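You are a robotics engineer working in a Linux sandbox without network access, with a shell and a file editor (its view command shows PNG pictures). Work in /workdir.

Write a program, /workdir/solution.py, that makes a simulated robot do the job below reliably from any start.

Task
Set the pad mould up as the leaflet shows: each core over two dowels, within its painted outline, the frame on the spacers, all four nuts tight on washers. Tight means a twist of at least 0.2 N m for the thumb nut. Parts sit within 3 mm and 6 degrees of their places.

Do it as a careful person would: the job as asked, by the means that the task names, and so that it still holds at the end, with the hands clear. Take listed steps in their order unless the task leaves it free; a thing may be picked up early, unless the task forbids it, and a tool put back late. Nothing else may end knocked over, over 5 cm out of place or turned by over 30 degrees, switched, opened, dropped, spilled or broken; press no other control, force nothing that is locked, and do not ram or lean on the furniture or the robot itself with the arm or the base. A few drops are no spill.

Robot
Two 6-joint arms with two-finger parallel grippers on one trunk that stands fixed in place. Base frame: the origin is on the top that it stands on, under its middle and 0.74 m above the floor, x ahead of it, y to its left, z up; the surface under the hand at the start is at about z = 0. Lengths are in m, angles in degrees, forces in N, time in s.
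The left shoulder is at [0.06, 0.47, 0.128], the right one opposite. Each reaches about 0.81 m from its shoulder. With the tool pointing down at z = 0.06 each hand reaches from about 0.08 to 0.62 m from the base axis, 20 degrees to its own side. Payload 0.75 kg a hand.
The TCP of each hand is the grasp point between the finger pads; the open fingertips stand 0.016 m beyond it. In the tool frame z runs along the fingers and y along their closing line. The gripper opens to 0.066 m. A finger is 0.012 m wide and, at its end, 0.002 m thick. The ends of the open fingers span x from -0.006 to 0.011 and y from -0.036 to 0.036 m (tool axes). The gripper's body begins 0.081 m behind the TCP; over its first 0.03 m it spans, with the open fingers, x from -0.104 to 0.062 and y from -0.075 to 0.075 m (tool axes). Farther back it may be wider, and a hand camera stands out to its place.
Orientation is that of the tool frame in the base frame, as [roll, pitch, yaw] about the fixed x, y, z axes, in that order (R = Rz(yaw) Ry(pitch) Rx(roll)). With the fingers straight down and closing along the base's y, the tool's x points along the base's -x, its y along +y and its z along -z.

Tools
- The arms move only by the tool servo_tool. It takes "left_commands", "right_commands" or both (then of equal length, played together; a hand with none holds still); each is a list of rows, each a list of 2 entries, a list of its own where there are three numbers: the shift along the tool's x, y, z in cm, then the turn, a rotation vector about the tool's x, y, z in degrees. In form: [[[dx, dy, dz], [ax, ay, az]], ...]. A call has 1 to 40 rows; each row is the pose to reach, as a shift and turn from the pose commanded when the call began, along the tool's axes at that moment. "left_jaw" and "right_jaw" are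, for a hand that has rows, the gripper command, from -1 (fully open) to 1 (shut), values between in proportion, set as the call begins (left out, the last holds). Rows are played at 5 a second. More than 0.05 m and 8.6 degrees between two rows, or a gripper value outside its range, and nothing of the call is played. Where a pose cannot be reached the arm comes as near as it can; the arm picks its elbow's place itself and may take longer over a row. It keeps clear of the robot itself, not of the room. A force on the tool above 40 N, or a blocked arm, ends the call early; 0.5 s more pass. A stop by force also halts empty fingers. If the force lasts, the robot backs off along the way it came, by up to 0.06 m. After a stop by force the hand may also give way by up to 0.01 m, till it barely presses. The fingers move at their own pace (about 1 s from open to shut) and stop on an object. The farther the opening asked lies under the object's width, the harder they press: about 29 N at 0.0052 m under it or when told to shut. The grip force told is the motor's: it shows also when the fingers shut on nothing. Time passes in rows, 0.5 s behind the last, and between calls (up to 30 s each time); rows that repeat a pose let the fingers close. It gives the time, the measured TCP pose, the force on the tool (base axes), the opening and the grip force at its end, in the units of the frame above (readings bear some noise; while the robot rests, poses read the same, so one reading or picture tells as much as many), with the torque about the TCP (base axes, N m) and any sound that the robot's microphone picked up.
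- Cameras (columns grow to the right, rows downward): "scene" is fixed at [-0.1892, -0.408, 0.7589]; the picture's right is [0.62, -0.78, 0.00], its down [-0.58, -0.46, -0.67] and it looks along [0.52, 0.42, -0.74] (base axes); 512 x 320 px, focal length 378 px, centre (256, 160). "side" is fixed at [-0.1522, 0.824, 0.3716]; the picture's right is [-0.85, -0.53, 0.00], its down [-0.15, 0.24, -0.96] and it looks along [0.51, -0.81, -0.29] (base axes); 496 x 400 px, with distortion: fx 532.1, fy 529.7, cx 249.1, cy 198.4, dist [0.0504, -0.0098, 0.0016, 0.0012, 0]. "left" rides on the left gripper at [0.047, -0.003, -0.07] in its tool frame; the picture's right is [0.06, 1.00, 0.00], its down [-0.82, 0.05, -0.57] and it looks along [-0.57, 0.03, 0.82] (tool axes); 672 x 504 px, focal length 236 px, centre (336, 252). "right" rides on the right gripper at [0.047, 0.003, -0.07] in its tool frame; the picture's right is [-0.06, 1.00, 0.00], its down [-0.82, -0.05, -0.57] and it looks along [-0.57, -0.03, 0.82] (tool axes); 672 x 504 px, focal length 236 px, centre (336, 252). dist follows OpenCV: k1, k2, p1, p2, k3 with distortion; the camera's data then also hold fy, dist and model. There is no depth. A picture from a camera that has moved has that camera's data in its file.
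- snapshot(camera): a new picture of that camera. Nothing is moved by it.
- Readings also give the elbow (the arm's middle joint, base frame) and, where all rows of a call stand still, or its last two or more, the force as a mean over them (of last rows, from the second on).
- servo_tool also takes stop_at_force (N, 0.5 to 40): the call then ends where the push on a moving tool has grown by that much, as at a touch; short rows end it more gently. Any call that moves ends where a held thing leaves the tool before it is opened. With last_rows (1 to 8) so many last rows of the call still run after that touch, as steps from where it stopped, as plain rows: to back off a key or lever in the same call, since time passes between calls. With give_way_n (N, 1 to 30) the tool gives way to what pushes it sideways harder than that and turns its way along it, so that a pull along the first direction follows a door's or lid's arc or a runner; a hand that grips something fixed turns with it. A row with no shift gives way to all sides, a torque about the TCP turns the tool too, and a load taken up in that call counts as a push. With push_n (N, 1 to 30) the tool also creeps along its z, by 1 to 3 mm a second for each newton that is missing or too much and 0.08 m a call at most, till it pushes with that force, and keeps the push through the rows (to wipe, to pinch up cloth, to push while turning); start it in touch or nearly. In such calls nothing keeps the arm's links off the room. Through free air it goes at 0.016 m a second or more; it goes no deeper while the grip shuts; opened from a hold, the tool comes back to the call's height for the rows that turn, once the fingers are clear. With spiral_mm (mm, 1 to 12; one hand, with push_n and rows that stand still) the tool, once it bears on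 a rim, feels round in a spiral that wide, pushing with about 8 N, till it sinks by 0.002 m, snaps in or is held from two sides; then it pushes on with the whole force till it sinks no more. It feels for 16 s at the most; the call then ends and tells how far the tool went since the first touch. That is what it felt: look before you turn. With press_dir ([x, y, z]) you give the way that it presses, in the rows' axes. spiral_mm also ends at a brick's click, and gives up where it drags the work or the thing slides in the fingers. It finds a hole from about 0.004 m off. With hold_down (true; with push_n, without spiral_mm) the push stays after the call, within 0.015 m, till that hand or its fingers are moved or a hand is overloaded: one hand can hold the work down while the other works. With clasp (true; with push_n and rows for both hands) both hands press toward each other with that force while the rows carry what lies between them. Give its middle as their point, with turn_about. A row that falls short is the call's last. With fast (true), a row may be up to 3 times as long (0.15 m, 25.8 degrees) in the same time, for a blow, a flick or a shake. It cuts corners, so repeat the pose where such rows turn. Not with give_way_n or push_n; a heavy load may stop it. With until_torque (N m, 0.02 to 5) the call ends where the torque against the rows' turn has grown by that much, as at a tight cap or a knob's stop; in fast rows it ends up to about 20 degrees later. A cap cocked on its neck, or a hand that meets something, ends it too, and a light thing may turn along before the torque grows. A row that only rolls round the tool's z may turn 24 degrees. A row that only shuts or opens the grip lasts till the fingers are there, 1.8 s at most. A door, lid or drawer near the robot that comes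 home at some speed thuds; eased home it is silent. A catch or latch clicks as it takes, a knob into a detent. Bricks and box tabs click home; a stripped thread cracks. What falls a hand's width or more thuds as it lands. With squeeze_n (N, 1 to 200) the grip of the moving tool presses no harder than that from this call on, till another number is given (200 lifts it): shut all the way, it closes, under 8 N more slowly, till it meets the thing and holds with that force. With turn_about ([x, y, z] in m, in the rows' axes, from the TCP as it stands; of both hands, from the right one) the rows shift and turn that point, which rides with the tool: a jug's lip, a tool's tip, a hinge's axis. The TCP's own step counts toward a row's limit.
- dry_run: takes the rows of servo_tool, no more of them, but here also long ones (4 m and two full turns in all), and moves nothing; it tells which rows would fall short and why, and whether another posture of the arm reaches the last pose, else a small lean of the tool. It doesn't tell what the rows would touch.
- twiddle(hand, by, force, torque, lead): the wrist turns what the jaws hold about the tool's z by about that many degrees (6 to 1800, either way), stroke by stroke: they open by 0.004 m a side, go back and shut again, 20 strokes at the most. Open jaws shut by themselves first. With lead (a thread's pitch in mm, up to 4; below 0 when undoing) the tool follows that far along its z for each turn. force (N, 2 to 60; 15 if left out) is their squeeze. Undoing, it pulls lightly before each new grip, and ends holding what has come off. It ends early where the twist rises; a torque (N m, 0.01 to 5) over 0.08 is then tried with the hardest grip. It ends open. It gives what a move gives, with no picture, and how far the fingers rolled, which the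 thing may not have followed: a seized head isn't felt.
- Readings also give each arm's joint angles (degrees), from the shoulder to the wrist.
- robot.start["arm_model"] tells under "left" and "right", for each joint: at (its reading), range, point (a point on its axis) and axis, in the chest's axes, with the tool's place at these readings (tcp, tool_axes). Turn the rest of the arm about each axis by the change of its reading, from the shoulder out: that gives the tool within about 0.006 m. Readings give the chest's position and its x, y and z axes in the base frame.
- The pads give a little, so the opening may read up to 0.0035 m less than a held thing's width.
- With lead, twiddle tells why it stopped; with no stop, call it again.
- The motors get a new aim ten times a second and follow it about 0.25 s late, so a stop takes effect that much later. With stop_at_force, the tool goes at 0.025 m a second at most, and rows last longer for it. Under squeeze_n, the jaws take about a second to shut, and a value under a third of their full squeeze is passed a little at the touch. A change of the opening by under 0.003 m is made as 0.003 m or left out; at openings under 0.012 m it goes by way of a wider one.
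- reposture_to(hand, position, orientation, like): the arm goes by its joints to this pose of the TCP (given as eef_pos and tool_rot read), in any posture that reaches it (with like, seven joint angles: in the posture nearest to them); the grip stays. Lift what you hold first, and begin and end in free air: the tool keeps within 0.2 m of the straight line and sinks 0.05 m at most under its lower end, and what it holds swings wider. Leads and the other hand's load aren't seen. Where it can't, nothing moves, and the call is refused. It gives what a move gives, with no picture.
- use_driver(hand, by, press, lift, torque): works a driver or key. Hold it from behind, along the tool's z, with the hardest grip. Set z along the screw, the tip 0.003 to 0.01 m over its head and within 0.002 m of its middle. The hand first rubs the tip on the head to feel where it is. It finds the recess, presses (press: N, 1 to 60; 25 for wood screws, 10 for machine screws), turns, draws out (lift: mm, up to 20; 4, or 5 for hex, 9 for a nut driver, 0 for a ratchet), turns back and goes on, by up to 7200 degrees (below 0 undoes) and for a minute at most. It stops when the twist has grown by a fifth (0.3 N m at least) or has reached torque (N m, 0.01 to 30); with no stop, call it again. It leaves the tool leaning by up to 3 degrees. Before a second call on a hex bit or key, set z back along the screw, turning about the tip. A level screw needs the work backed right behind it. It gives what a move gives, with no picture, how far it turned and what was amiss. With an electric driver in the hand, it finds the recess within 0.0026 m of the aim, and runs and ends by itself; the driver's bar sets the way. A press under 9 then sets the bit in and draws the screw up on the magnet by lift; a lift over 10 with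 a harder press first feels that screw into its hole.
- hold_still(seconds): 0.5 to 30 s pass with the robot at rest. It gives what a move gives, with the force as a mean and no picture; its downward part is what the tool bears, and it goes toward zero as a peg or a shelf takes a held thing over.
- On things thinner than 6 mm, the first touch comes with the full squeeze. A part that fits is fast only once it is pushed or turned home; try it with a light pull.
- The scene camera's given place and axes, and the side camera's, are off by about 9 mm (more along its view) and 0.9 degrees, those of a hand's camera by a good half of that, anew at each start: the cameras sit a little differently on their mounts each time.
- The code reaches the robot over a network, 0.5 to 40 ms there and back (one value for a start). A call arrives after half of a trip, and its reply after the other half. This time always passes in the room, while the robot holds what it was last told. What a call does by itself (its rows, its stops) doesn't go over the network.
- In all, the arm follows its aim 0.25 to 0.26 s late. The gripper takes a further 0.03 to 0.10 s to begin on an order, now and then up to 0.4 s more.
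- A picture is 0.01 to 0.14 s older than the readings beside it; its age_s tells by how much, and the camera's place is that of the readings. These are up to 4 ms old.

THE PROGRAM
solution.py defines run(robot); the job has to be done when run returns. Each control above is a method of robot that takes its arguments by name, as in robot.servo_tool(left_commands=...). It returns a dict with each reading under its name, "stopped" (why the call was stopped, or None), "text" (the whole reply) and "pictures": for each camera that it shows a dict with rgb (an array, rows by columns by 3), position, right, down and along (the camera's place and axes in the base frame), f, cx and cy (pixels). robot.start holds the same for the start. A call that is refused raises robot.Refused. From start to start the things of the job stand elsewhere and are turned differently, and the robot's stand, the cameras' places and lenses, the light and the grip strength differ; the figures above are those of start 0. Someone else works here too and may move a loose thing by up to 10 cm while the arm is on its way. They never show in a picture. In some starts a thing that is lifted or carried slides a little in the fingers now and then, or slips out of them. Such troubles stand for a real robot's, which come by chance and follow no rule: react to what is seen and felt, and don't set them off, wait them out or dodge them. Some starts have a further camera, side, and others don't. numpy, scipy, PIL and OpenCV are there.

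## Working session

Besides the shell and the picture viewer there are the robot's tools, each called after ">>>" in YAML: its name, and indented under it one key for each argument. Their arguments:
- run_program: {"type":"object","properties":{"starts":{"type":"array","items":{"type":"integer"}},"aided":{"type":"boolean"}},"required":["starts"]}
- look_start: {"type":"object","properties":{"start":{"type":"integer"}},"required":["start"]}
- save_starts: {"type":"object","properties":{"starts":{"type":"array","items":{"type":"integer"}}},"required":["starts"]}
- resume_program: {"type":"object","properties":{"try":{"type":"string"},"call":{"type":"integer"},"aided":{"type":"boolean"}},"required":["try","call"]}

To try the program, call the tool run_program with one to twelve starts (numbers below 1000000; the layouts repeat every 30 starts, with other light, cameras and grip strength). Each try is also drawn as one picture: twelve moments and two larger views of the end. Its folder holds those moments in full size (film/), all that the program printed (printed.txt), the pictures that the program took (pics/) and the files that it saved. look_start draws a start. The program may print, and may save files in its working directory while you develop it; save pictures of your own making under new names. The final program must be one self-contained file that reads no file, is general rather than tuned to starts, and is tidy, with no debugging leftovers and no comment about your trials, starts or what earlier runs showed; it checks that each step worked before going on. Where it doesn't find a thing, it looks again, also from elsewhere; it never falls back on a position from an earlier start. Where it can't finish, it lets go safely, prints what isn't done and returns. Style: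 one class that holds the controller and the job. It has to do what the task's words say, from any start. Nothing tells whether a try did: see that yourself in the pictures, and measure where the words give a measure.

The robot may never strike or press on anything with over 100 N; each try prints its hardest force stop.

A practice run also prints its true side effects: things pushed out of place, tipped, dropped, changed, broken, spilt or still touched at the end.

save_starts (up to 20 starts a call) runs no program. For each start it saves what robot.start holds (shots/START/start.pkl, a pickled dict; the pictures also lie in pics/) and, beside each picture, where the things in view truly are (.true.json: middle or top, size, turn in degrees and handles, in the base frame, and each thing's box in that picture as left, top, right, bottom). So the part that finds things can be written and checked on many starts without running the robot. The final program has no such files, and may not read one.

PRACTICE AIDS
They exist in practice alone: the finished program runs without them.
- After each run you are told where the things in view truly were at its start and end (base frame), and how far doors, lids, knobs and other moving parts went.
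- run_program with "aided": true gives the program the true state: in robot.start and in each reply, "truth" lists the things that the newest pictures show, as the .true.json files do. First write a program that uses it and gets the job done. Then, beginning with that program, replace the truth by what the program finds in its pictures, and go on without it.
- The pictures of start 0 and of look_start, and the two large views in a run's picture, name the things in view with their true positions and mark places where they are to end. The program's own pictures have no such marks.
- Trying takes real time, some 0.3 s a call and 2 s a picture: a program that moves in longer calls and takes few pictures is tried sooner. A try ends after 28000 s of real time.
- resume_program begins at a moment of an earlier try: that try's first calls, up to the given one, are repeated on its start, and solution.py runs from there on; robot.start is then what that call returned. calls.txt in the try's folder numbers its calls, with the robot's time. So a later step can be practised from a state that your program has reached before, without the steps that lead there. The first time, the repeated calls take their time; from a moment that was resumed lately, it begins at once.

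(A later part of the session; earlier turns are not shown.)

>>> resume_program:
  try: "022_start2"
  call: 667

```text
start 2: the program ran to its end; ended at 1565 s after 317 calls; force stops 0; side effects: none; picture: runs/026_start2/film.png
truly, at the start (base frame, m): mould base middle [0.251, 0.097, 0.029], turned -87.0 degrees; left pad core middle [0.286, 0.319, 0.026], turned 175.0 degrees; right pad core middle [0.277, 0.476, 0.026], turned 13.0 degrees; clamp frame middle [0.407, 0.395, 0.032], turned -90.0 degrees; dowel pin middle [0.393, -0.232, 0.022], turned 86.0 degrees; spacer sleeve middle [0.373, -0.099, 0.014], turned 10.0 degrees; thick washer middle [0.331, -0.118, 0.018], turned 91.0 degrees; dowel pin middle [0.415, -0.163, 0.022], turned -154.0 degrees; spacer sleeve middle [0.44, -0.24, 0.014], turned 54.0 degrees; thick washer middle [0.333, -0.172, 0.018], turned 91.0 degrees; dowel pin middle [0.365, -0.229, 0.022], turned -171.0 degrees; spacer sleeve middle [0.469, -0.204, 0.014], turned 96.0 degrees; thick washer middle [0.334, -0.226, 0.018], turned 91.0 degrees; dowel pin middle [0.494, -0.087, 0.022], turned -156.0 degrees; spacer sleeve middle [0.482, -0.135, 0.014], turned -28.0 degrees; thick washer middle [0.335, -0.28, 0.018], turned 91.0 degrees
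truly, at the end (base frame, m): mould base middle [0.251, 0.097, 0.029], turned -87.0 degrees; left pad core middle [0.248, 0.144, 0.038], turned -87.0 degrees; right pad core middle [0.253, 0.049, 0.038], turned -87.0 degrees; clamp frame middle [0.251, 0.096, 0.055], turned -87.0 degrees; spacer sleeve middle [0.196, 0.196, 0.026], turned -80.0 degrees; thick washer middle [0.196, 0.196, 0.04], turned -113.0 degrees; thick washer middle [0.296, 0.201, 0.04], turned 100.0 degrees; thick washer middle [0.206, -0.007, 0.04], turned 5.0 degrees; spacer sleeve middle [0.296, 0.202, 0.026], turned 82.0 degrees; thick washer middle [0.306, -0.003, 0.04], turned 33.0 degrees; thumb nut middle [0.196, 0.196, 0.05], turned 77.0 degrees; thumb nut middle [0.116, -0.185, 0.007], turned 135.0 degrees; thumb nut middle [0.145, -0.29, 0.007], turned -35.0 degrees; thumb nut middle [0.306, -0.002, 0.05], turned -1.0 degrees; core board middle [0.355, 0.395, 0.004], turned -90.0 degrees; fittings board middle [0.365, -0.198, 0.01], turned -89.0 degrees
Trying again: the nut isn't down and tight.
81 servo_tool STOPPED stopped in row 15 (left hand): the held thing left the tool; the commanded 
Trying again: the nut isn't down and tight.
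144 servo_tool STOPPED stopped in row 16 (left hand): the held thing left the tool; the commanded 
calls 317 sim 1565.5 real 626 in calls 623
```

```bash
cd /workdir && ls && ls runs | tail -8 && wc -l src/*.py dev/job.py && grep -n -i -E "wrench|stroke|seated|TIGHTEN|confirm|Trouble|height" runs/026_start2/notes.txt | cut -c1-200 | head -80
```

```text
dev
lst.py
pics
runs
shots
solution.py
src
start0
v
021_start5
022_start2
022_start3
022_start4
023_start2
024_start2
025_start2
026_start2
   192 src/a_geo.py
   262 src/b_vis.py
   157 src/c_things.py
   282 src/d_job.py
   266 src/e_find.py
   128 src/f_plan.py
   369 src/g_handle.py
  1656 dev/job.py
  3312 total
3:6   seated thumb nut 0.70 [-0.6 -0.6 -6.5 0.1 -0.5 0. ]
4:6 TIGHTEN left tilt 0 sweep 270
7:20   stroke [ 0.3 0.5 -0.2] [-0.6 0.1] h 0.3 turned 42 0.0 w 23.6 True 0
8:29   wrench [24.2 24.2 24.6 24.2 24.6 24.4] [0.45, 0.28, 0.28, 0.4, 0.26] [ 0.2 1. -2.2]
9:29   stroke [0.1 0.6 0.5] [-0.2 0. ] h 0.2 turned 59 0.3 w 24.4 True 1
10:37   wrench [24.3 24.2 24.6 24.2 24.5 24.5] [0.33, 0.3, 0.24, 0.42, 0.18] [-0.5 0.7 -2.5]
11:37   stroke [0.4 0.6 0.4] [-0.1 0. ] h 0.0 turned 59 0.2 w 24.5 True 2
12:46   wrench [24.4 24.1 24.6 24.2 24.5 24.5] [0.38, 0.31, 0.3, 0.42, 0.29] [-0.5 0.7 -2.9]
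13:46   stroke [-0.4 -0.3 -0.1] [ 0. -0.] h 0.0 turned 59 0.3 w 24.5 True 3
14:54   wrench [24.5 24.1 24.8 24.2 24.4 24.6] [0.36, 0.37, 0.22, 0.42, 0.28] [-1.1 0.4 -2.5]
15:54   stroke [ 0.3 0.1 -0.2] [ 0. -0.] h 0.0 turned 59 0.3 w 24.6 True 4
16:62   wrench [24.5 24.1 24.8 24.3 24.4 24.6] [0.36, 0.23, 0.25, 0.33, 0.35] [-1.  0.4 -2.7]
17:62   stroke [-0.3 0.5 -0.1] [-0. 0.] h 0.0 turned 58 0.4 w 24.6 True 5
20:66   seated thumb nut 0.61 [-0.2 -0.3 -2.6 0.2 0.  0. ]
21:66 TROUBLE the nut isn't down and tight
24:68   seated thumb nut 0.63 [-0.3 0.1 -3.7 0.2 -0. -0. ]
25:68 TIGHTEN left tilt 0 sweep 270
28:82   stroke [-0.2 -0.5 0.4] [-0.5 0.1] h 4.7 turned 111 0.0 w 0.0 True 0
29:91   wrench [24.5 24.1 24.6 24.3 24.3 24.6] [0.27, 0.4, 0.14, 0.41, 0.25] [ 0.4 0.9 -1.8]
30:91   stroke [ 0.1 -0.6 0.4] [-0.3 0.1] h 4.3 turned 59 0.2 w 24.6 True 1
31:102   wrench [24.6 24. 24.5 23.8 22.7 21.1] [0.24, 0.48, 0.38, 0.15, 0.33] [-11.2 -2.8 -2.7]
32:102   stroke [-0.2 0.1 0.2] [-0.1 0. ] h 4.1 turned 60 0.3 w 21.1 True 2
33:110   wrench [24.6 24.1 24.6 24.4 24.2 24.6] [0.32, 0.41, 0.17, 0.48, 0.26] [-0.4 0.7 -2.5]
34:110   stroke [-0.7 0.1 -0.5] [ 0. -0.] h 3.9 turned 59 0.3 w 24.6 True 3
35:119   wrench [24.6 24.1 24.6 24.4 24.2 24.6] [0.21, 0.38, 0.18, 0.37, 0.33] [ 0.4 0.8 -2.9]
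36:119   stroke [-0.1 0.  0.1] [ 0.1 -0. ] h 3.7 turned 58 0.3 w 24.6 True 4
37:129   wrench [24.6 24.1 24.6 24.4 24.2 24.8] [0.2, 0.28, 0.16, 0.37, 0.26] [-0.4 0.7 -2.7]
38:129   stroke [ 0.2 -0.3 -0.4] [-0.1 0. ] h 3.4 turned 59 0.3 w 24.8 True 5
41:133   seated thumb nut 0.50 [-0.4 -0.1 -3.8 0.2 -0.1 -0. ]
42:133 TROUBLE the nut isn't down and tight
45:135   seated thumb nut 0.53 [-0.4 -0. -4.  0.2 -0.1 -0. ]
46:135 TIGHTEN left tilt 0 sweep 270
49:145   stroke [ 0.3 -0.3 0.7] [-0.6 0.1] h 3.5 turned 119 0.0 w 0.0 True 0
50:155   wrench [24.6 24.1 24.5 24.5 24.1 24.3] [0.24, 0.24, 0.19, 0.35, 0.24] [-5.3 -1.6 -2.9]
51:155   stroke [ 0.5 0.1 -0.1] [-0.3 0.1] h 3.1 turned 60 0.2 w 24.3 True 1
52:163   wrench [24.6 24.1 24.5 24.5 24.2 24.8] [0.22, 0.32, 0.32, 0.38, 0.35] [ 0.6 0.8 -2.6]
53:163   stroke [-0.4 -0.6 -0.5] [ 0. -0.] h 2.9 turned 59 0.4 w 24.8 True 2
54:171   wrench [24.6 24.1 24.5 24.5 24.2 24.6] [0.15, 0.32, 0.16, 0.37, 0.26] [-0.4 0.3 -2.7]
55:171   stroke [-0.  0.1 0.2] [-0.1 0. ] h 2.7 turned 59 0.3 w 24.6 True 3
56:179   wrench [24.6 24.2 24.4 24.6 24.2 24.6] [0.2, 0.31, 0.17, 0.41, 0.34] [-1.5 -0.1 -2.5]
57:179   stroke [ 0.2 0.3 -0.2] [ 0.1 -0. ] h 2.5 turned 59 0.3 w 24.6 True 4
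58:187   wrench [24.6 24.2 24.4 24.6 24.2 24.6] [0.17, 0.3, 0.25, 0.31, 0.36] [-1.6 0.1 -2.4]
59:187   stroke [-0.6 -0.2 -0.7] [-0.1 0. ] h 2.3 turned 59 0.4 w 24.6 True 5
62:191   seated thumb nut 0.55 [-0.3 -0. -3.9 0. -0.1 0. ]
75:214   seated thumb nut 0.70 [-0.4 0.1 0.4 0.1 -0.2 -0. ]
76:214 TIGHTEN right tilt 0 sweep 270
79:228   stroke [0.6 0.4 0.3] [-0.2 0.7] h 7.3 turned 270 0.1 w 24.5 False 0
80:233   stroke [ 0.1 -0.9 -0.6] [-0.  0.1] h 6.4 turned 270 0.1 w 24.5 False 0
81:237   stroke [ 0.5 -0.6 1.2] [-0.  0.1] h 5.4 turned 269 0.1 w 24.1 False 0
82:243   stroke [0.6 0. 0.5] [-0. 0.] h 4.5 turned 269 0.1 w 24.1 False 0
83:247   stroke [ 0.1 -0.9 -1.1] [-0.  0.2] h 3.6 turned 270 0.2 w 24.1 False 0
84:251   stroke [-0.3 -0.2 0.8] [ 0. -0.1] h 2.6 turned 269 0.1 w 24.1 False 0
85:255   stroke [ 0.7 -0.5 0.1] [-0. 0.] h 1.7 turned 270 0.1 w 24.1 False 0
86:259   stroke [0.6 0.3 0.2] [ 0.1 -0.2] h 0.8 turned 269 0.2 w 24.1 False 0
87:264   stroke [ 0. -0.5 0.4] [-0.  0.1] h 0.0 turned 23 -0.1 w 24.1 True 0
88:275   wrench [24.5 24.6 24.2 24.4 24.6 24.2] [0.22, 0.31, 0.32, 0.24, 0.29] [ 0.1 0.1 -3. ]
89:275   stroke [ 0.  0.5 -0.2] [-0.  0.1] h 0.0 turned 60 0.3 w 24.2 True 1
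90:285   wrench [24.1 24.6 24.4 24.3 24.6 24.2] [0.24, 0.2, 0.37, 0.26, 0.25] [ 0.2 0. -2.6]
91:285   stroke [ 0.2 -0.5 -0.4] [ 0. -0.] h 0.0 turned 60 0.2 w 24.2 True 2
92:295   wrench [24.1 24.6 24.4 24.2 24.8 24.1] [0.29, 0.15, 0.44, 0.27, 0.21] [-0.5 0.6 -3.3]
93:295   stroke [0.3 0.6 0. ] [-0. 0.] h 0.0 turned 59 0.2 w 24.1 True 3
94:303   wrench [24.1 24.5 24.5 24.2 24.8 24.2] [0.26, 0.21, 0.35, 0.21, 0.18] [-2.  2. -3.2]
95:303   stroke [ 0.3 0.2 -0.9] [ 0. -0.1] h 0.0 turned 59 0.2 w 24.2 True 4
96:313   wrench [24.1 24.5 24.5 24.2 24.6 24.2] [0.27, 0.24, 0.37, 0.26, 0.15] [-1.3 1.4 -2.7]
97:313   stroke [ 0.1 0.5 -0.5] [-0. 0.] h 0.0 turned 59 0.2 w 24.2 True 5
100:317   seated thumb nut 0.49 [-0.6 0.1 -5.6 0.3 -0.7 -0. ]
```

```bash
cd /workdir && cat src/g_handle.py
```

```text
    # ------------------------------------------------------------------------------ handling

    def lower(self, arm, goal, heights, point, speed=0.04):
        """Comes down on a pose in stages, so that the joints' lag is learnt on the way."""
        for height in heights:
            self.glide(arm, shifted(goal, UP * height), speed, rest=1)
        return self.settle(arm, shifted(goal, UP * heights[-1]), point=point)

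    def sink(self, arm, stance, height, press=0.0):
        """Moves down to this height over the stance, in touch with things. Gives the height reached."""
        if not self.drive(arm, self.paced(arm, self.straight(arm, shifted(stance, UP * height)), 0.02), press, rest=1):
            raise Trouble(f"the {arm.name} arm stopped: {self.stop}")
        self.note('  sink', '%.1f' % (height / MM), (self.tool(arm) - stance)[:3, 3] / MM, self.reply[arm.name + '_wrist_force'])
        return (self.tool(arm) - stance)[2, 3]

    def rise(self, arm, height):
        self.follow(arm, self.paced(arm, limited(self.straight(arm, shifted(self.tool(arm), UP * height))), 0.06), rest=1)

    def make_room(self, arm):
        other = self.left if arm is self.right else self.right
        if other.side * self.tool(other)[1, 3] < 0.3:
            self.park(other)

    def hover(self, arm, T, width=None):
        """Goes as near to a pose as the arm's reach allows."""
        self.make_room(arm)
        self.travel(arm, self.tool(arm, limited(self.joints(arm, T))), width=width)

    def forget(self, thing):
        self.things = [other for other in self.things if other is not thing]
        self.missed.append(thing)
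        self.astray.append(thing.kind)

    def relocate(self, view, thing):
        """Finds the thing anew, close to where it should be, in one view."""
        kind, T = thing.kind, thing.pose
        if kind.round:
            lean = np.arccos(min(abs(T[2, 2]), 1))
            spread = [2 * MM, 2 * MM, 0.3 * MM, 0, 0.1 * (3 * DEG < lean < 87 * DEG), 0.1 * (lean > 3 * DEG)]
            axes = about(2, np.arctan2(T[1, 2], T[0, 2]))
            starts = [shifted(T, axes @ [x * MM, y * MM, 0]) for x, y in ((0, 0), (3, 0), (-3, 0), (0, 3), (0, -3))]
            found = max((fit([view], kind.close_edges, start, spread, (5, 3, 2), pose(start[:3, 3], axes)) for start in starts),
                        key=lambda found: found.score)
        else:
            found = fit([view], kind.edges, T, [5 * MM, 5 * MM, 1 * MM, 0.003, 0.003, 0.05], (8, 5, 3, 2))
        self.note('  relocate', kind.name, '%.2f %.2f' % (found.score, found.share), (found.pose - thing.pose)[:3, 3] / MM)
        self.shown(view, [(thing.pose, kind.close_edges), (found.pose, kind.close_edges)])
        if found.score < kind.least_score * 0.7 ** self.misses_at(T):
            self.forget(thing)
            raise Trouble(f"the {kind.name} isn't where it was")
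        thing.pose = found.pose

    def gripping(self, arm, kind):
        return -4 * MM < arm.width - kind.width < 2.5 * MM

    def pick(self, arm, thing, grasp):
        """Takes the thing up by this tool pose."""
        kind, hold = thing.kind, inv(thing.pose) @ grasp
        self.hover(arm, shifted(grasp, UP * HOVER), FULL_OPEN)
        self.relocate(self.look(arm), thing)
        grasp = thing.pose @ hold
        thing.failed.append((arm.name, grasp))
        self.grip(arm, self.opening(kind))
        clear = max(moved(thing.pose, kind.cloud)[:, 2].max() + 3 * MM - moved(grasp, [3 * MM, 0, 0.016])[2], 6 * MM)
        self.lower(arm, grasp, [clear + 8 * MM, clear], PINCH)
        self.glide(arm, grasp, 0.03, rest=1)
        miss = self.settle(arm, grasp, 1.2 * MM, PINCH, 3, 0.8 * MM)
        self.grip(arm, 0)
        self.note('  at grasp', miss / MM, 'width', arm.width / MM)
        if not self.gripping(arm, kind):
            self.forget(thing)
            raise Trouble(f"the fingers missed the {kind.name}")
        arm.load, arm.held = thing, self.centred(kind, inv(self.tool(arm)) @ thing.pose)
        self.measure_load(arm, self.look(arm), carried=False)
        self.rise(arm, HOVER)

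    def centred(self, kind, held):
        """The pose in the hand after the jaws have squared and centred the thing."""
        axis = 2 if kind.round else 1
        middle = held[:3, 3] if kind.round else moved(held, moved(kind.grasps[0], PINCH))
        square = turn(np.cross(held[:3, axis], unit(held[:3, axis] * [1, 0, 1])))
        return pose(middle * [1, 0, 1], square) @ pose(-middle) @ held

    def measure_load(self, arm, view, carried=True):
        """Checks that the thing is in the hand, and measures how it sits there. Carried, it may have slid."""
        kind, tool = arm.load.kind, self.tool(arm, view.q)
        if not self.gripping(arm, kind):
            raise Trouble(f"the {kind.name} has slipped out of the fingers")

        def fitted(x, z=0, pitch=0, loose=1):
            pinch = tool @ pose(PINCH + np.array([x, 0, z]) * MM, about(1, pitch * DEG))
            spread = ([1.5 * MM, 0.2 * MM, loose ** 2 * 0.4 * MM, 0.004, loose * 0.03, 0.004] if kind.round
                      else [loose * 2 * MM, MM, loose * MM, 0.02, loose * 0.05, 0.05])
            return fit([view], kind.close_edges, pinch @ pose(-PINCH) @ arm.held, spread, (3 + 2 * loose, 3, 2), pinch)

        def slide(found):
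            return twist(inv(tool @ pose(PINCH)) @ found.pose @ inv(arm.held) @ pose(PINCH)) / [MM, MM, MM, DEG, DEG, DEG]

        found = max(map(fitted, [0] if carried else [0, -2.5, 2.5]), key=lambda found: found.score)
        if carried and (found.score < arm.match - 0.2 or norm(slide(found) / [1, 1, 1, 3, 3, 3]) > 1.2):
            other = max((fitted(x, z, pitch, 2) for x in (-4, 0, 4) for z in (-2, 2, 6) for pitch in (-24, -12, 0, 12, 24)),
                        key=lambda other: other.score)
            self.note('  slide?', '%.2f %.2f %.2f' % (arm.match, found.score, other.score), slide(found), slide(other))
            found = other if other.score > found.score + 0.15 else found
        self.note('  in hand', '%.2f' % found.score, slide(found), 'w %.1f' % (arm.width / MM))
        self.shown(view, [(tool @ arm.held, kind.close_edges), (found.pose, kind.close_edges)])
        arm.match = found.score
        if found.score > 0.3:
            arm.held = inv(tool) @ found.pose

    def let_go(self, arm, T):
        thing = arm.load
        self.grip(arm, self.opening(thing.kind))
        arm.load, thing.pose = None, T
        self.rise(arm, HOVER)

    def set_down(self, arm, rest):
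        thing = arm.load
        for final in (False, True):
            cost, poses = self.stances(arm, thing, rest, inv(arm.held)[None])
            if not np.isfinite(cost.min()):
                raise Trouble(f"the {thing.kind.name} can't be set down as planned")
            goal = poses[np.argmin(cost), 0]
            if not final:
                self.hover(arm, shifted(goal, UP * HOVER))
                self.measure_load(arm, self.look(arm))
        self.lower(arm, goal, [0.012, 4 * MM], PINCH)
        self.sink(arm, goal, -1 * MM, 1)
        thing.failed = []
        self.let_go(arm, shifted(rest, (self.tool(arm) @ arm.held - rest)[:3, 3] * [1, 1, 0]))

    # ------------------------------------------------------------------------------ building

    def sight_mould(self, view, goal):
        """The pose of a place of the mould as this view shows it. Notes where the base is now."""
        arm, framed = view.arm, bool(self.known(FRAME, True))
        load = [Record(kind=arm.load.kind, pose=self.tool(arm, view.q) @ arm.held)] if arm.load else []
        parts = [thing for thing in self.things if thing.placed and thing.kind is not FRAME]
        top = reposed(FRAME.edges(UP), pose(UP * 18 * MM)) if framed else BASE.edges(UP)
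        found = fit([without(view, load + parts)], lambda eye: top, self.base.pose, [2 * MM, 2 * MM, 1.5 * MM, 0.005, 0.005, 0.01], (7, 4, 2))
        self.note('  mould %d %.2f' % (found.count, found.share), (found.pose @ goal.pose - self.base.pose @ goal.pose)[:3, 3] / MM)
        self.shown(view, [(found.pose, top)])
        if found.count < 25 or found.share < 0.5:
            self.mould_lost = True
            raise Trouble("the mould isn't seen where it was")
        self.move_base(found.pose)
        if goal.guide:
            near = fit([without(view, load)], goal.guide, found.pose, [0.6 * MM, 0.6 * MM, 0, 0, 0, 0], (3, 2))
            self.note('  guide %d %.2f' % (near.count, near.share), (near.pose - found.pose)[:3, 3] / MM)
            self.shown(view, [(near.pose, goal.guide)])
            found = near if near.count > 9 and near.share > 0.6 else found
        return found.pose @ goal.pose

    def move_base(self, T):
        shift = flat(*T[:2, 3], BASE.rise, heading(T)) @ inv(self.base.pose)
        for thing in self.things:
            if thing.placed or thing is self.base:
                thing.pose = shift @ thing.pose

    def insert(self, arm, goal):
        """Lowers the held thing into its place, feeling round for it if need be, and lets go."""
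        thing, kind = arm.load, goal.kind
        for _ in range(3):
            cost, poses = self.goal_stances(arm, thing, goal, inv(arm.held)[None])
            if not np.isfinite(cost.min()):
                raise Trouble(f"the {kind.name} can't be put in as it is held")
            k, held = np.argmin(cost), arm.held
            self.hover(arm, shifted(poses[k, 0], UP * (goal.depth + 0.04)))
            view = self.look(arm)
            self.measure_load(arm, view)
            if norm(twist(inv(held) @ arm.held) / [1, 1, 1, 25, 25, 25]) < 4 * MM:
                break
        spare = (poses[k, 0] - self.base.pose @ goal.pose @ kind.symmetries[k] @ inv(held))[2, 3]
        seat = self.sight_mould(view, goal) @ kind.symmetries[k]
        stance = seat @ inv(arm.held)
        tip = moved(inv(stance), seat[:3, 3] - UP * kind.rise)
        self.lower(arm, stance, goal.depth + np.array([0.03, 0.02, 8 * MM]), tip)
        for offset in SEARCH:
            aim = shifted(stance, about(2, heading(stance)) @ offset)
            miss = self.lower(arm, aim, [goal.depth + 3 * MM], tip, 0.02)
            self.note('  over', offset / MM, miss / MM)
            if self.sink(arm, aim, goal.depth - 4 * MM, 3) < goal.depth - 2.3 * MM:
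                break
        else:
            raise Trouble(f"the {kind.name} doesn't go into its place")
        aim = shifted(aim, (moved(self.tool(arm), tip) - moved(aim, tip)) * [1, 1, 0])
        if kind is not NUT and not any(self.sink(arm, aim, spare + 0.5 * MM, press) < spare + 6 * MM for press in (0, 5)):
            raise Trouble(f"the {kind.name} sticks on its way down")
        thing.placed, self.filled[goal] = True, thing
        self.let_go(arm, self.base.pose @ goal.pose)

    def confirm(self, arm, goal):
        """Looks, from several sides if need be, whether the part is in its place. Gives its height over it."""
        kind = goal.kind
        spread = [0.4 * MM, 0.4 * MM, 1.5 * MM, 0.02, 0.02, 0] if kind.round else [MM, MM, 1.5 * MM, 0.01, 0.01, 0.02]
        heights = np.linspace(0, NUT_SEAT - goal.pose[2, 3], 3) if kind is NUT else [0]
        self.grip(arm, FULL_OPEN)
        for distance in (None, 0.12, 0.15):
            seat = (self.base.pose @ goal.pose)[:3, 3]
            if distance or norm(self.tool(arm)[:3, 3] - seat) > 0.1:
                self.vantage(arm, seat, distance or 0.1)
            view = self.look(arm)
            seat, clear = self.sight_mould(view, goal), view if kind is NUT else self.unmasked(view, [])
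            found = max((fit([clear], kind.close_edges, shifted(seat, UP * height), spread, (4, 3, 2)) for height in heights),
                        key=lambda found: found.score)
            self.note('  seated', kind.name, '%.2f' % found.score, twist(inv(seat) @ found.pose) / [MM, MM, MM, DEG, DEG, DEG])
            self.shown(view, [(found.pose, kind.close_edges)])
            if found.score > kind.least_score:
                return (found.pose - seat)[2, 3]
        self.forget(self.filled.pop(goal))
        raise Trouble(f"the {kind.name} isn't in its place")

    def turning(self, arm, start, centre, angles, drop=0.0):
        """Joint angles that turn the tool clockwise round an upright axis, from one angle to another."""
        n = int(np.ceil(abs(angles[1] - angles[0]) / (7.8 * DEG))) + 1
        share = np.r_[np.arange(n - 1) + 0.6, n - 1] / (n - 1)
        poses = pose(centre - UP * drop * share[:, None], about(2, -np.interp(share, [0, 1], angles))) @ pose(-centre) @ start
        return limited(self.joints(arm, poses))

    def between_jaws(self, arm, centre):
        """The nut's middle, corrected by where the shut jaws have drawn the hand."""
        T = self.tool(arm)
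        return centre + 0.7 * T[:3, 1] * [1, 1, 0] * (T[:3, 1] @ (T[:3, 3] - centre))

    def wrench(self, arm, start, centre, sweep):
        """Twists the held nut in short steps. Gives 2 if it holds against the torque stop, 1 if against the whole grip.

        A nut that doesn't follow forces the jaws apart with its facets.
        """
        widths, torques = [arm.width], []
        for angle in np.arange(0, min(sweep, 60 * DEG) - DEG, 12 * DEG):
            if not self.drive(arm, self.turning(arm, start, centre, (angle, angle + 12 * DEG)), until_torque=TWIST):
                self.note('  wrench', self.stop[:60])
                return 2 if "torque" in self.stop else 1
            widths.append(arm.width)
            torques.append(self.reply[arm.name + '_ft_torque'][2])
        self.note('  wrench', np.array(widths) / MM, torques, (moved(self.tool(arm), FIRM_PINCH) - centre) / MM)
        return int((widths - np.minimum.accumulate(widths)).max() > 0.25 * MM)

    def tighten(self, goal):
        """Runs the nut down, stroke by stroke, and twists it till it has held again and again."""
        nut, drop = self.filled[goal], goal.pose[2, 3] - NUT_SEAT
        seat = shifted(self.base.pose @ goal.pose, -UP * drop)
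        arm, start, sweep = self.plan_stroke(nut, seat)
        axes, hold, height = start[:3, :3], (start - seat)[:3, 3], (nut.pose - seat)[2, 3]
        self.note('TIGHTEN', arm.name, 'tilt %.0f sweep %.0f' % (np.arccos(-start[2, 2]) / DEG, sweep / DEG))
        self.hover(arm, shifted(start, UP * (height + HOVER)), FULL_OPEN)
        centre = self.sight_mould(self.look(arm), goal)[:3, 3] - UP * drop
        self.grip(arm, self.opening(NUT))
        start, down, held = pose(centre + hold + UP * height, axes), False, 0
        self.lower(arm, start, [0.02, 0.012], PINCH)
        for k in range(int(9 * 2 * np.pi / sweep) + 10):
            miss = self.settle(arm, start, (0.8 if down else 1.2) * MM, PINCH, 3, 1.2 * MM)
            self.grip(arm, 0)
            if not self.gripping(arm, NUT):
                raise Trouble("the fingers missed the nut")
            shift = self.between_jaws(arm, centre) - centre
            start, centre = shifted(start, shift), centre + shift
            if down:
                proof = self.wrench(arm, start, centre, sweep)
                down, held = proof > 0, held + proof if proof else 0
            else:
                path = self.turning(arm, start, centre, (0, sweep), min(THREAD_PITCH * sweep / (2 * np.pi), height))
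                down = not self.drive(arm, path, 2 * (k == 0), until_torque=0.1 if height < 2.5 * MM else TWIST)
                centre = centre if down else self.between_jaws(arm, centre)
            turned = (heading(start) - heading(self.tool(arm)) + 0.3) % (2 * np.pi) - 0.3
            self.note('  stroke', miss / MM, shift[:2] / MM, 'h %.1f turned %.0f' % (height / MM, turned / DEG), self.reply[arm.name + '_ft_torque'][2], 'w %.1f' % (arm.width / MM), down, held)
            self.grip(arm, self.opening(NUT))
            height = max(height - THREAD_PITCH * turned / (2 * np.pi), 0)
            nut.pose = shifted(seat, UP * height)
            if held >= 5:
                break
            start = pose(centre - UP * 2.5 * MM, axes) @ pose(-FIRM_PINCH) if down else pose(centre + hold + UP * height, axes)
            self.follow(arm, self.turning(arm, start, centre, (turned, 0)), rest=1)
        self.rise(arm, HOVER)
        height = drop + self.confirm(arm, goal)
        nut.pose = shifted(seat, UP * height)
        if held < 5 or height > 3.5 * MM:
            raise Trouble("the nut isn't down and tight")

    def put_aside(self, arm, goal):
        """Sets the held thing down, to be taken anew."""
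        thing, hold = arm.load, inv(arm.held)[None]
        rest = self.relay(arm, thing, hold, np.zeros(1), self.goal_costs(thing, goal))[2]
        if rest is not None:
            return self.set_down(arm, rest)
        yaw, tilt = np.array(np.meshgrid(np.arange(0, 360, 15), np.arange(-30, 31, 10))).reshape(2, -1) * DEG
        axes, spheres, blocks, options = pointing(yaw, tilt), self.spheres(arm), self.obstacles(), []
        for spot in self.spots(thing, arm):
            T = pose(spot - axes @ arm.held[:3, 3], axes)
            T = shifted(T, UP * (spot[2] + 2 * MM - (moved(T, spheres[:, :3])[..., 2] - spheres[:, 3]).min(1))[:, None])
            good = within_reach(self.joints(arm, T), 3 * DEG) & (self.clearance(T, spheres, blocks) > MM)
            options += [(abs(lean) - 2 * (one @ arm.held)[2, 2], one) for lean, one in zip(tilt[good], T[good])]
        if not options:
            raise Trouble(f"there is no room to set the {thing.kind.name} down")
        T = min(options, key=lambda option: option[0])[1]
        self.hover(arm, shifted(T, UP * HOVER))
        self.lower(arm, T, [0.012, 0], PINCH)
        self.forget(thing)
        self.let_go(arm, T @ arm.held)

    def free_hands(self):
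        """After a step that went wrong: notes what has been lost, and lifts the hands clear."""
        for arm in self.arms:
            if arm.load and not self.gripping(arm, arm.load.kind):
                thing, arm.load = arm.load, None
                thing.pose = self.tool(arm) @ arm.held
                self.forget(thing)
            if self.clearance(self.tool(arm)[None], self.spheres(arm), self.obstacles())[0] < 0.012:
                if not arm.load:
                    self.grip(arm, min(arm.width + 9 * MM, FULL_OPEN))
                self.rise(arm, HOVER)

    def find_mould(self):
        """Finds the mould anew after it has been moved."""
        kind, z = (FRAME, 18 * MM) if self.known(FRAME, True) else (BASE, 0)
        middle = self.base.pose[:3, 3]
        for arm in sorted(self.arms, key=lambda arm: arm.load is not None):
            if not arm.load:
                self.grip(arm, FULL_OPEN)
            views = self.survey(arm, middle[0] + np.array([-0.05, 0.05]), middle[1] + np.array([-0.05, 0.05]), 0.27)
            found = views and self.search_large(views, kind, middle[2] + z, np.repeat(middle[:2], 2) + np.array([-1, 1, -1, 1]) * 0.13)
            if found:
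                self.note('MOULD', (found.pose - self.base.pose)[:3, 3] / MM)
                self.mould_lost = False
                return self.move_base(found.pose)
        raise Trouble("the mould can't be found")

    def take_stock(self, kind):
        """Looks for what has gone astray, and for a thing of this kind if none is known."""
        while self.astray and not any(arm.load for arm in self.arms):
            self.look_for(self.astray.pop(), 0)
        for attempt in range(1, 4):
            if not self.known(kind):
                self.look_for(kind, attempt)
        if not self.known(kind):
            raise Stuck(f"no {kind.name} can be found")

    def install(self, goal):
        """Fills a place of the mould, trying again after whatever goes wrong."""
        kind, arm, tries = goal.kind, self.left, 0
        for _ in range(16):
            try:
                self.free_hands()
                if self.mould_lost:
                    self.find_mould()
                if goal in self.filled:
                    self.confirm(arm, goal)
                    return self.tighten(goal) if kind is NUT else None
                self.take_stock(kind)
                arm = next((arm for arm in self.arms if arm.load), None)
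                if arm is None:
                    arm, thing, grasp, rest = self.plan(self.known(kind), goal)
                    self.note('PICK', kind.name, arm.name, thing.pose[:3, 3] / MM, 'tilt %.0f' % (np.arccos(-grasp[2, 2]) / DEG), '' if rest is None else rest[:3, 3] / MM)
                    tries = 0
                    self.pick(arm, thing, grasp)
                    if rest is not None:
                        self.set_down(arm, rest)
                        continue
                tries += 1
                if tries > 2:
                    self.put_aside(arm, goal)
                else:
                    self.insert(arm, goal)
            except Trouble as trouble:
                self.note('TROUBLE', trouble)
                print(f"Trying again: {trouble}.")
        raise Stuck(f"a {kind.name} couldn't be put in")
```

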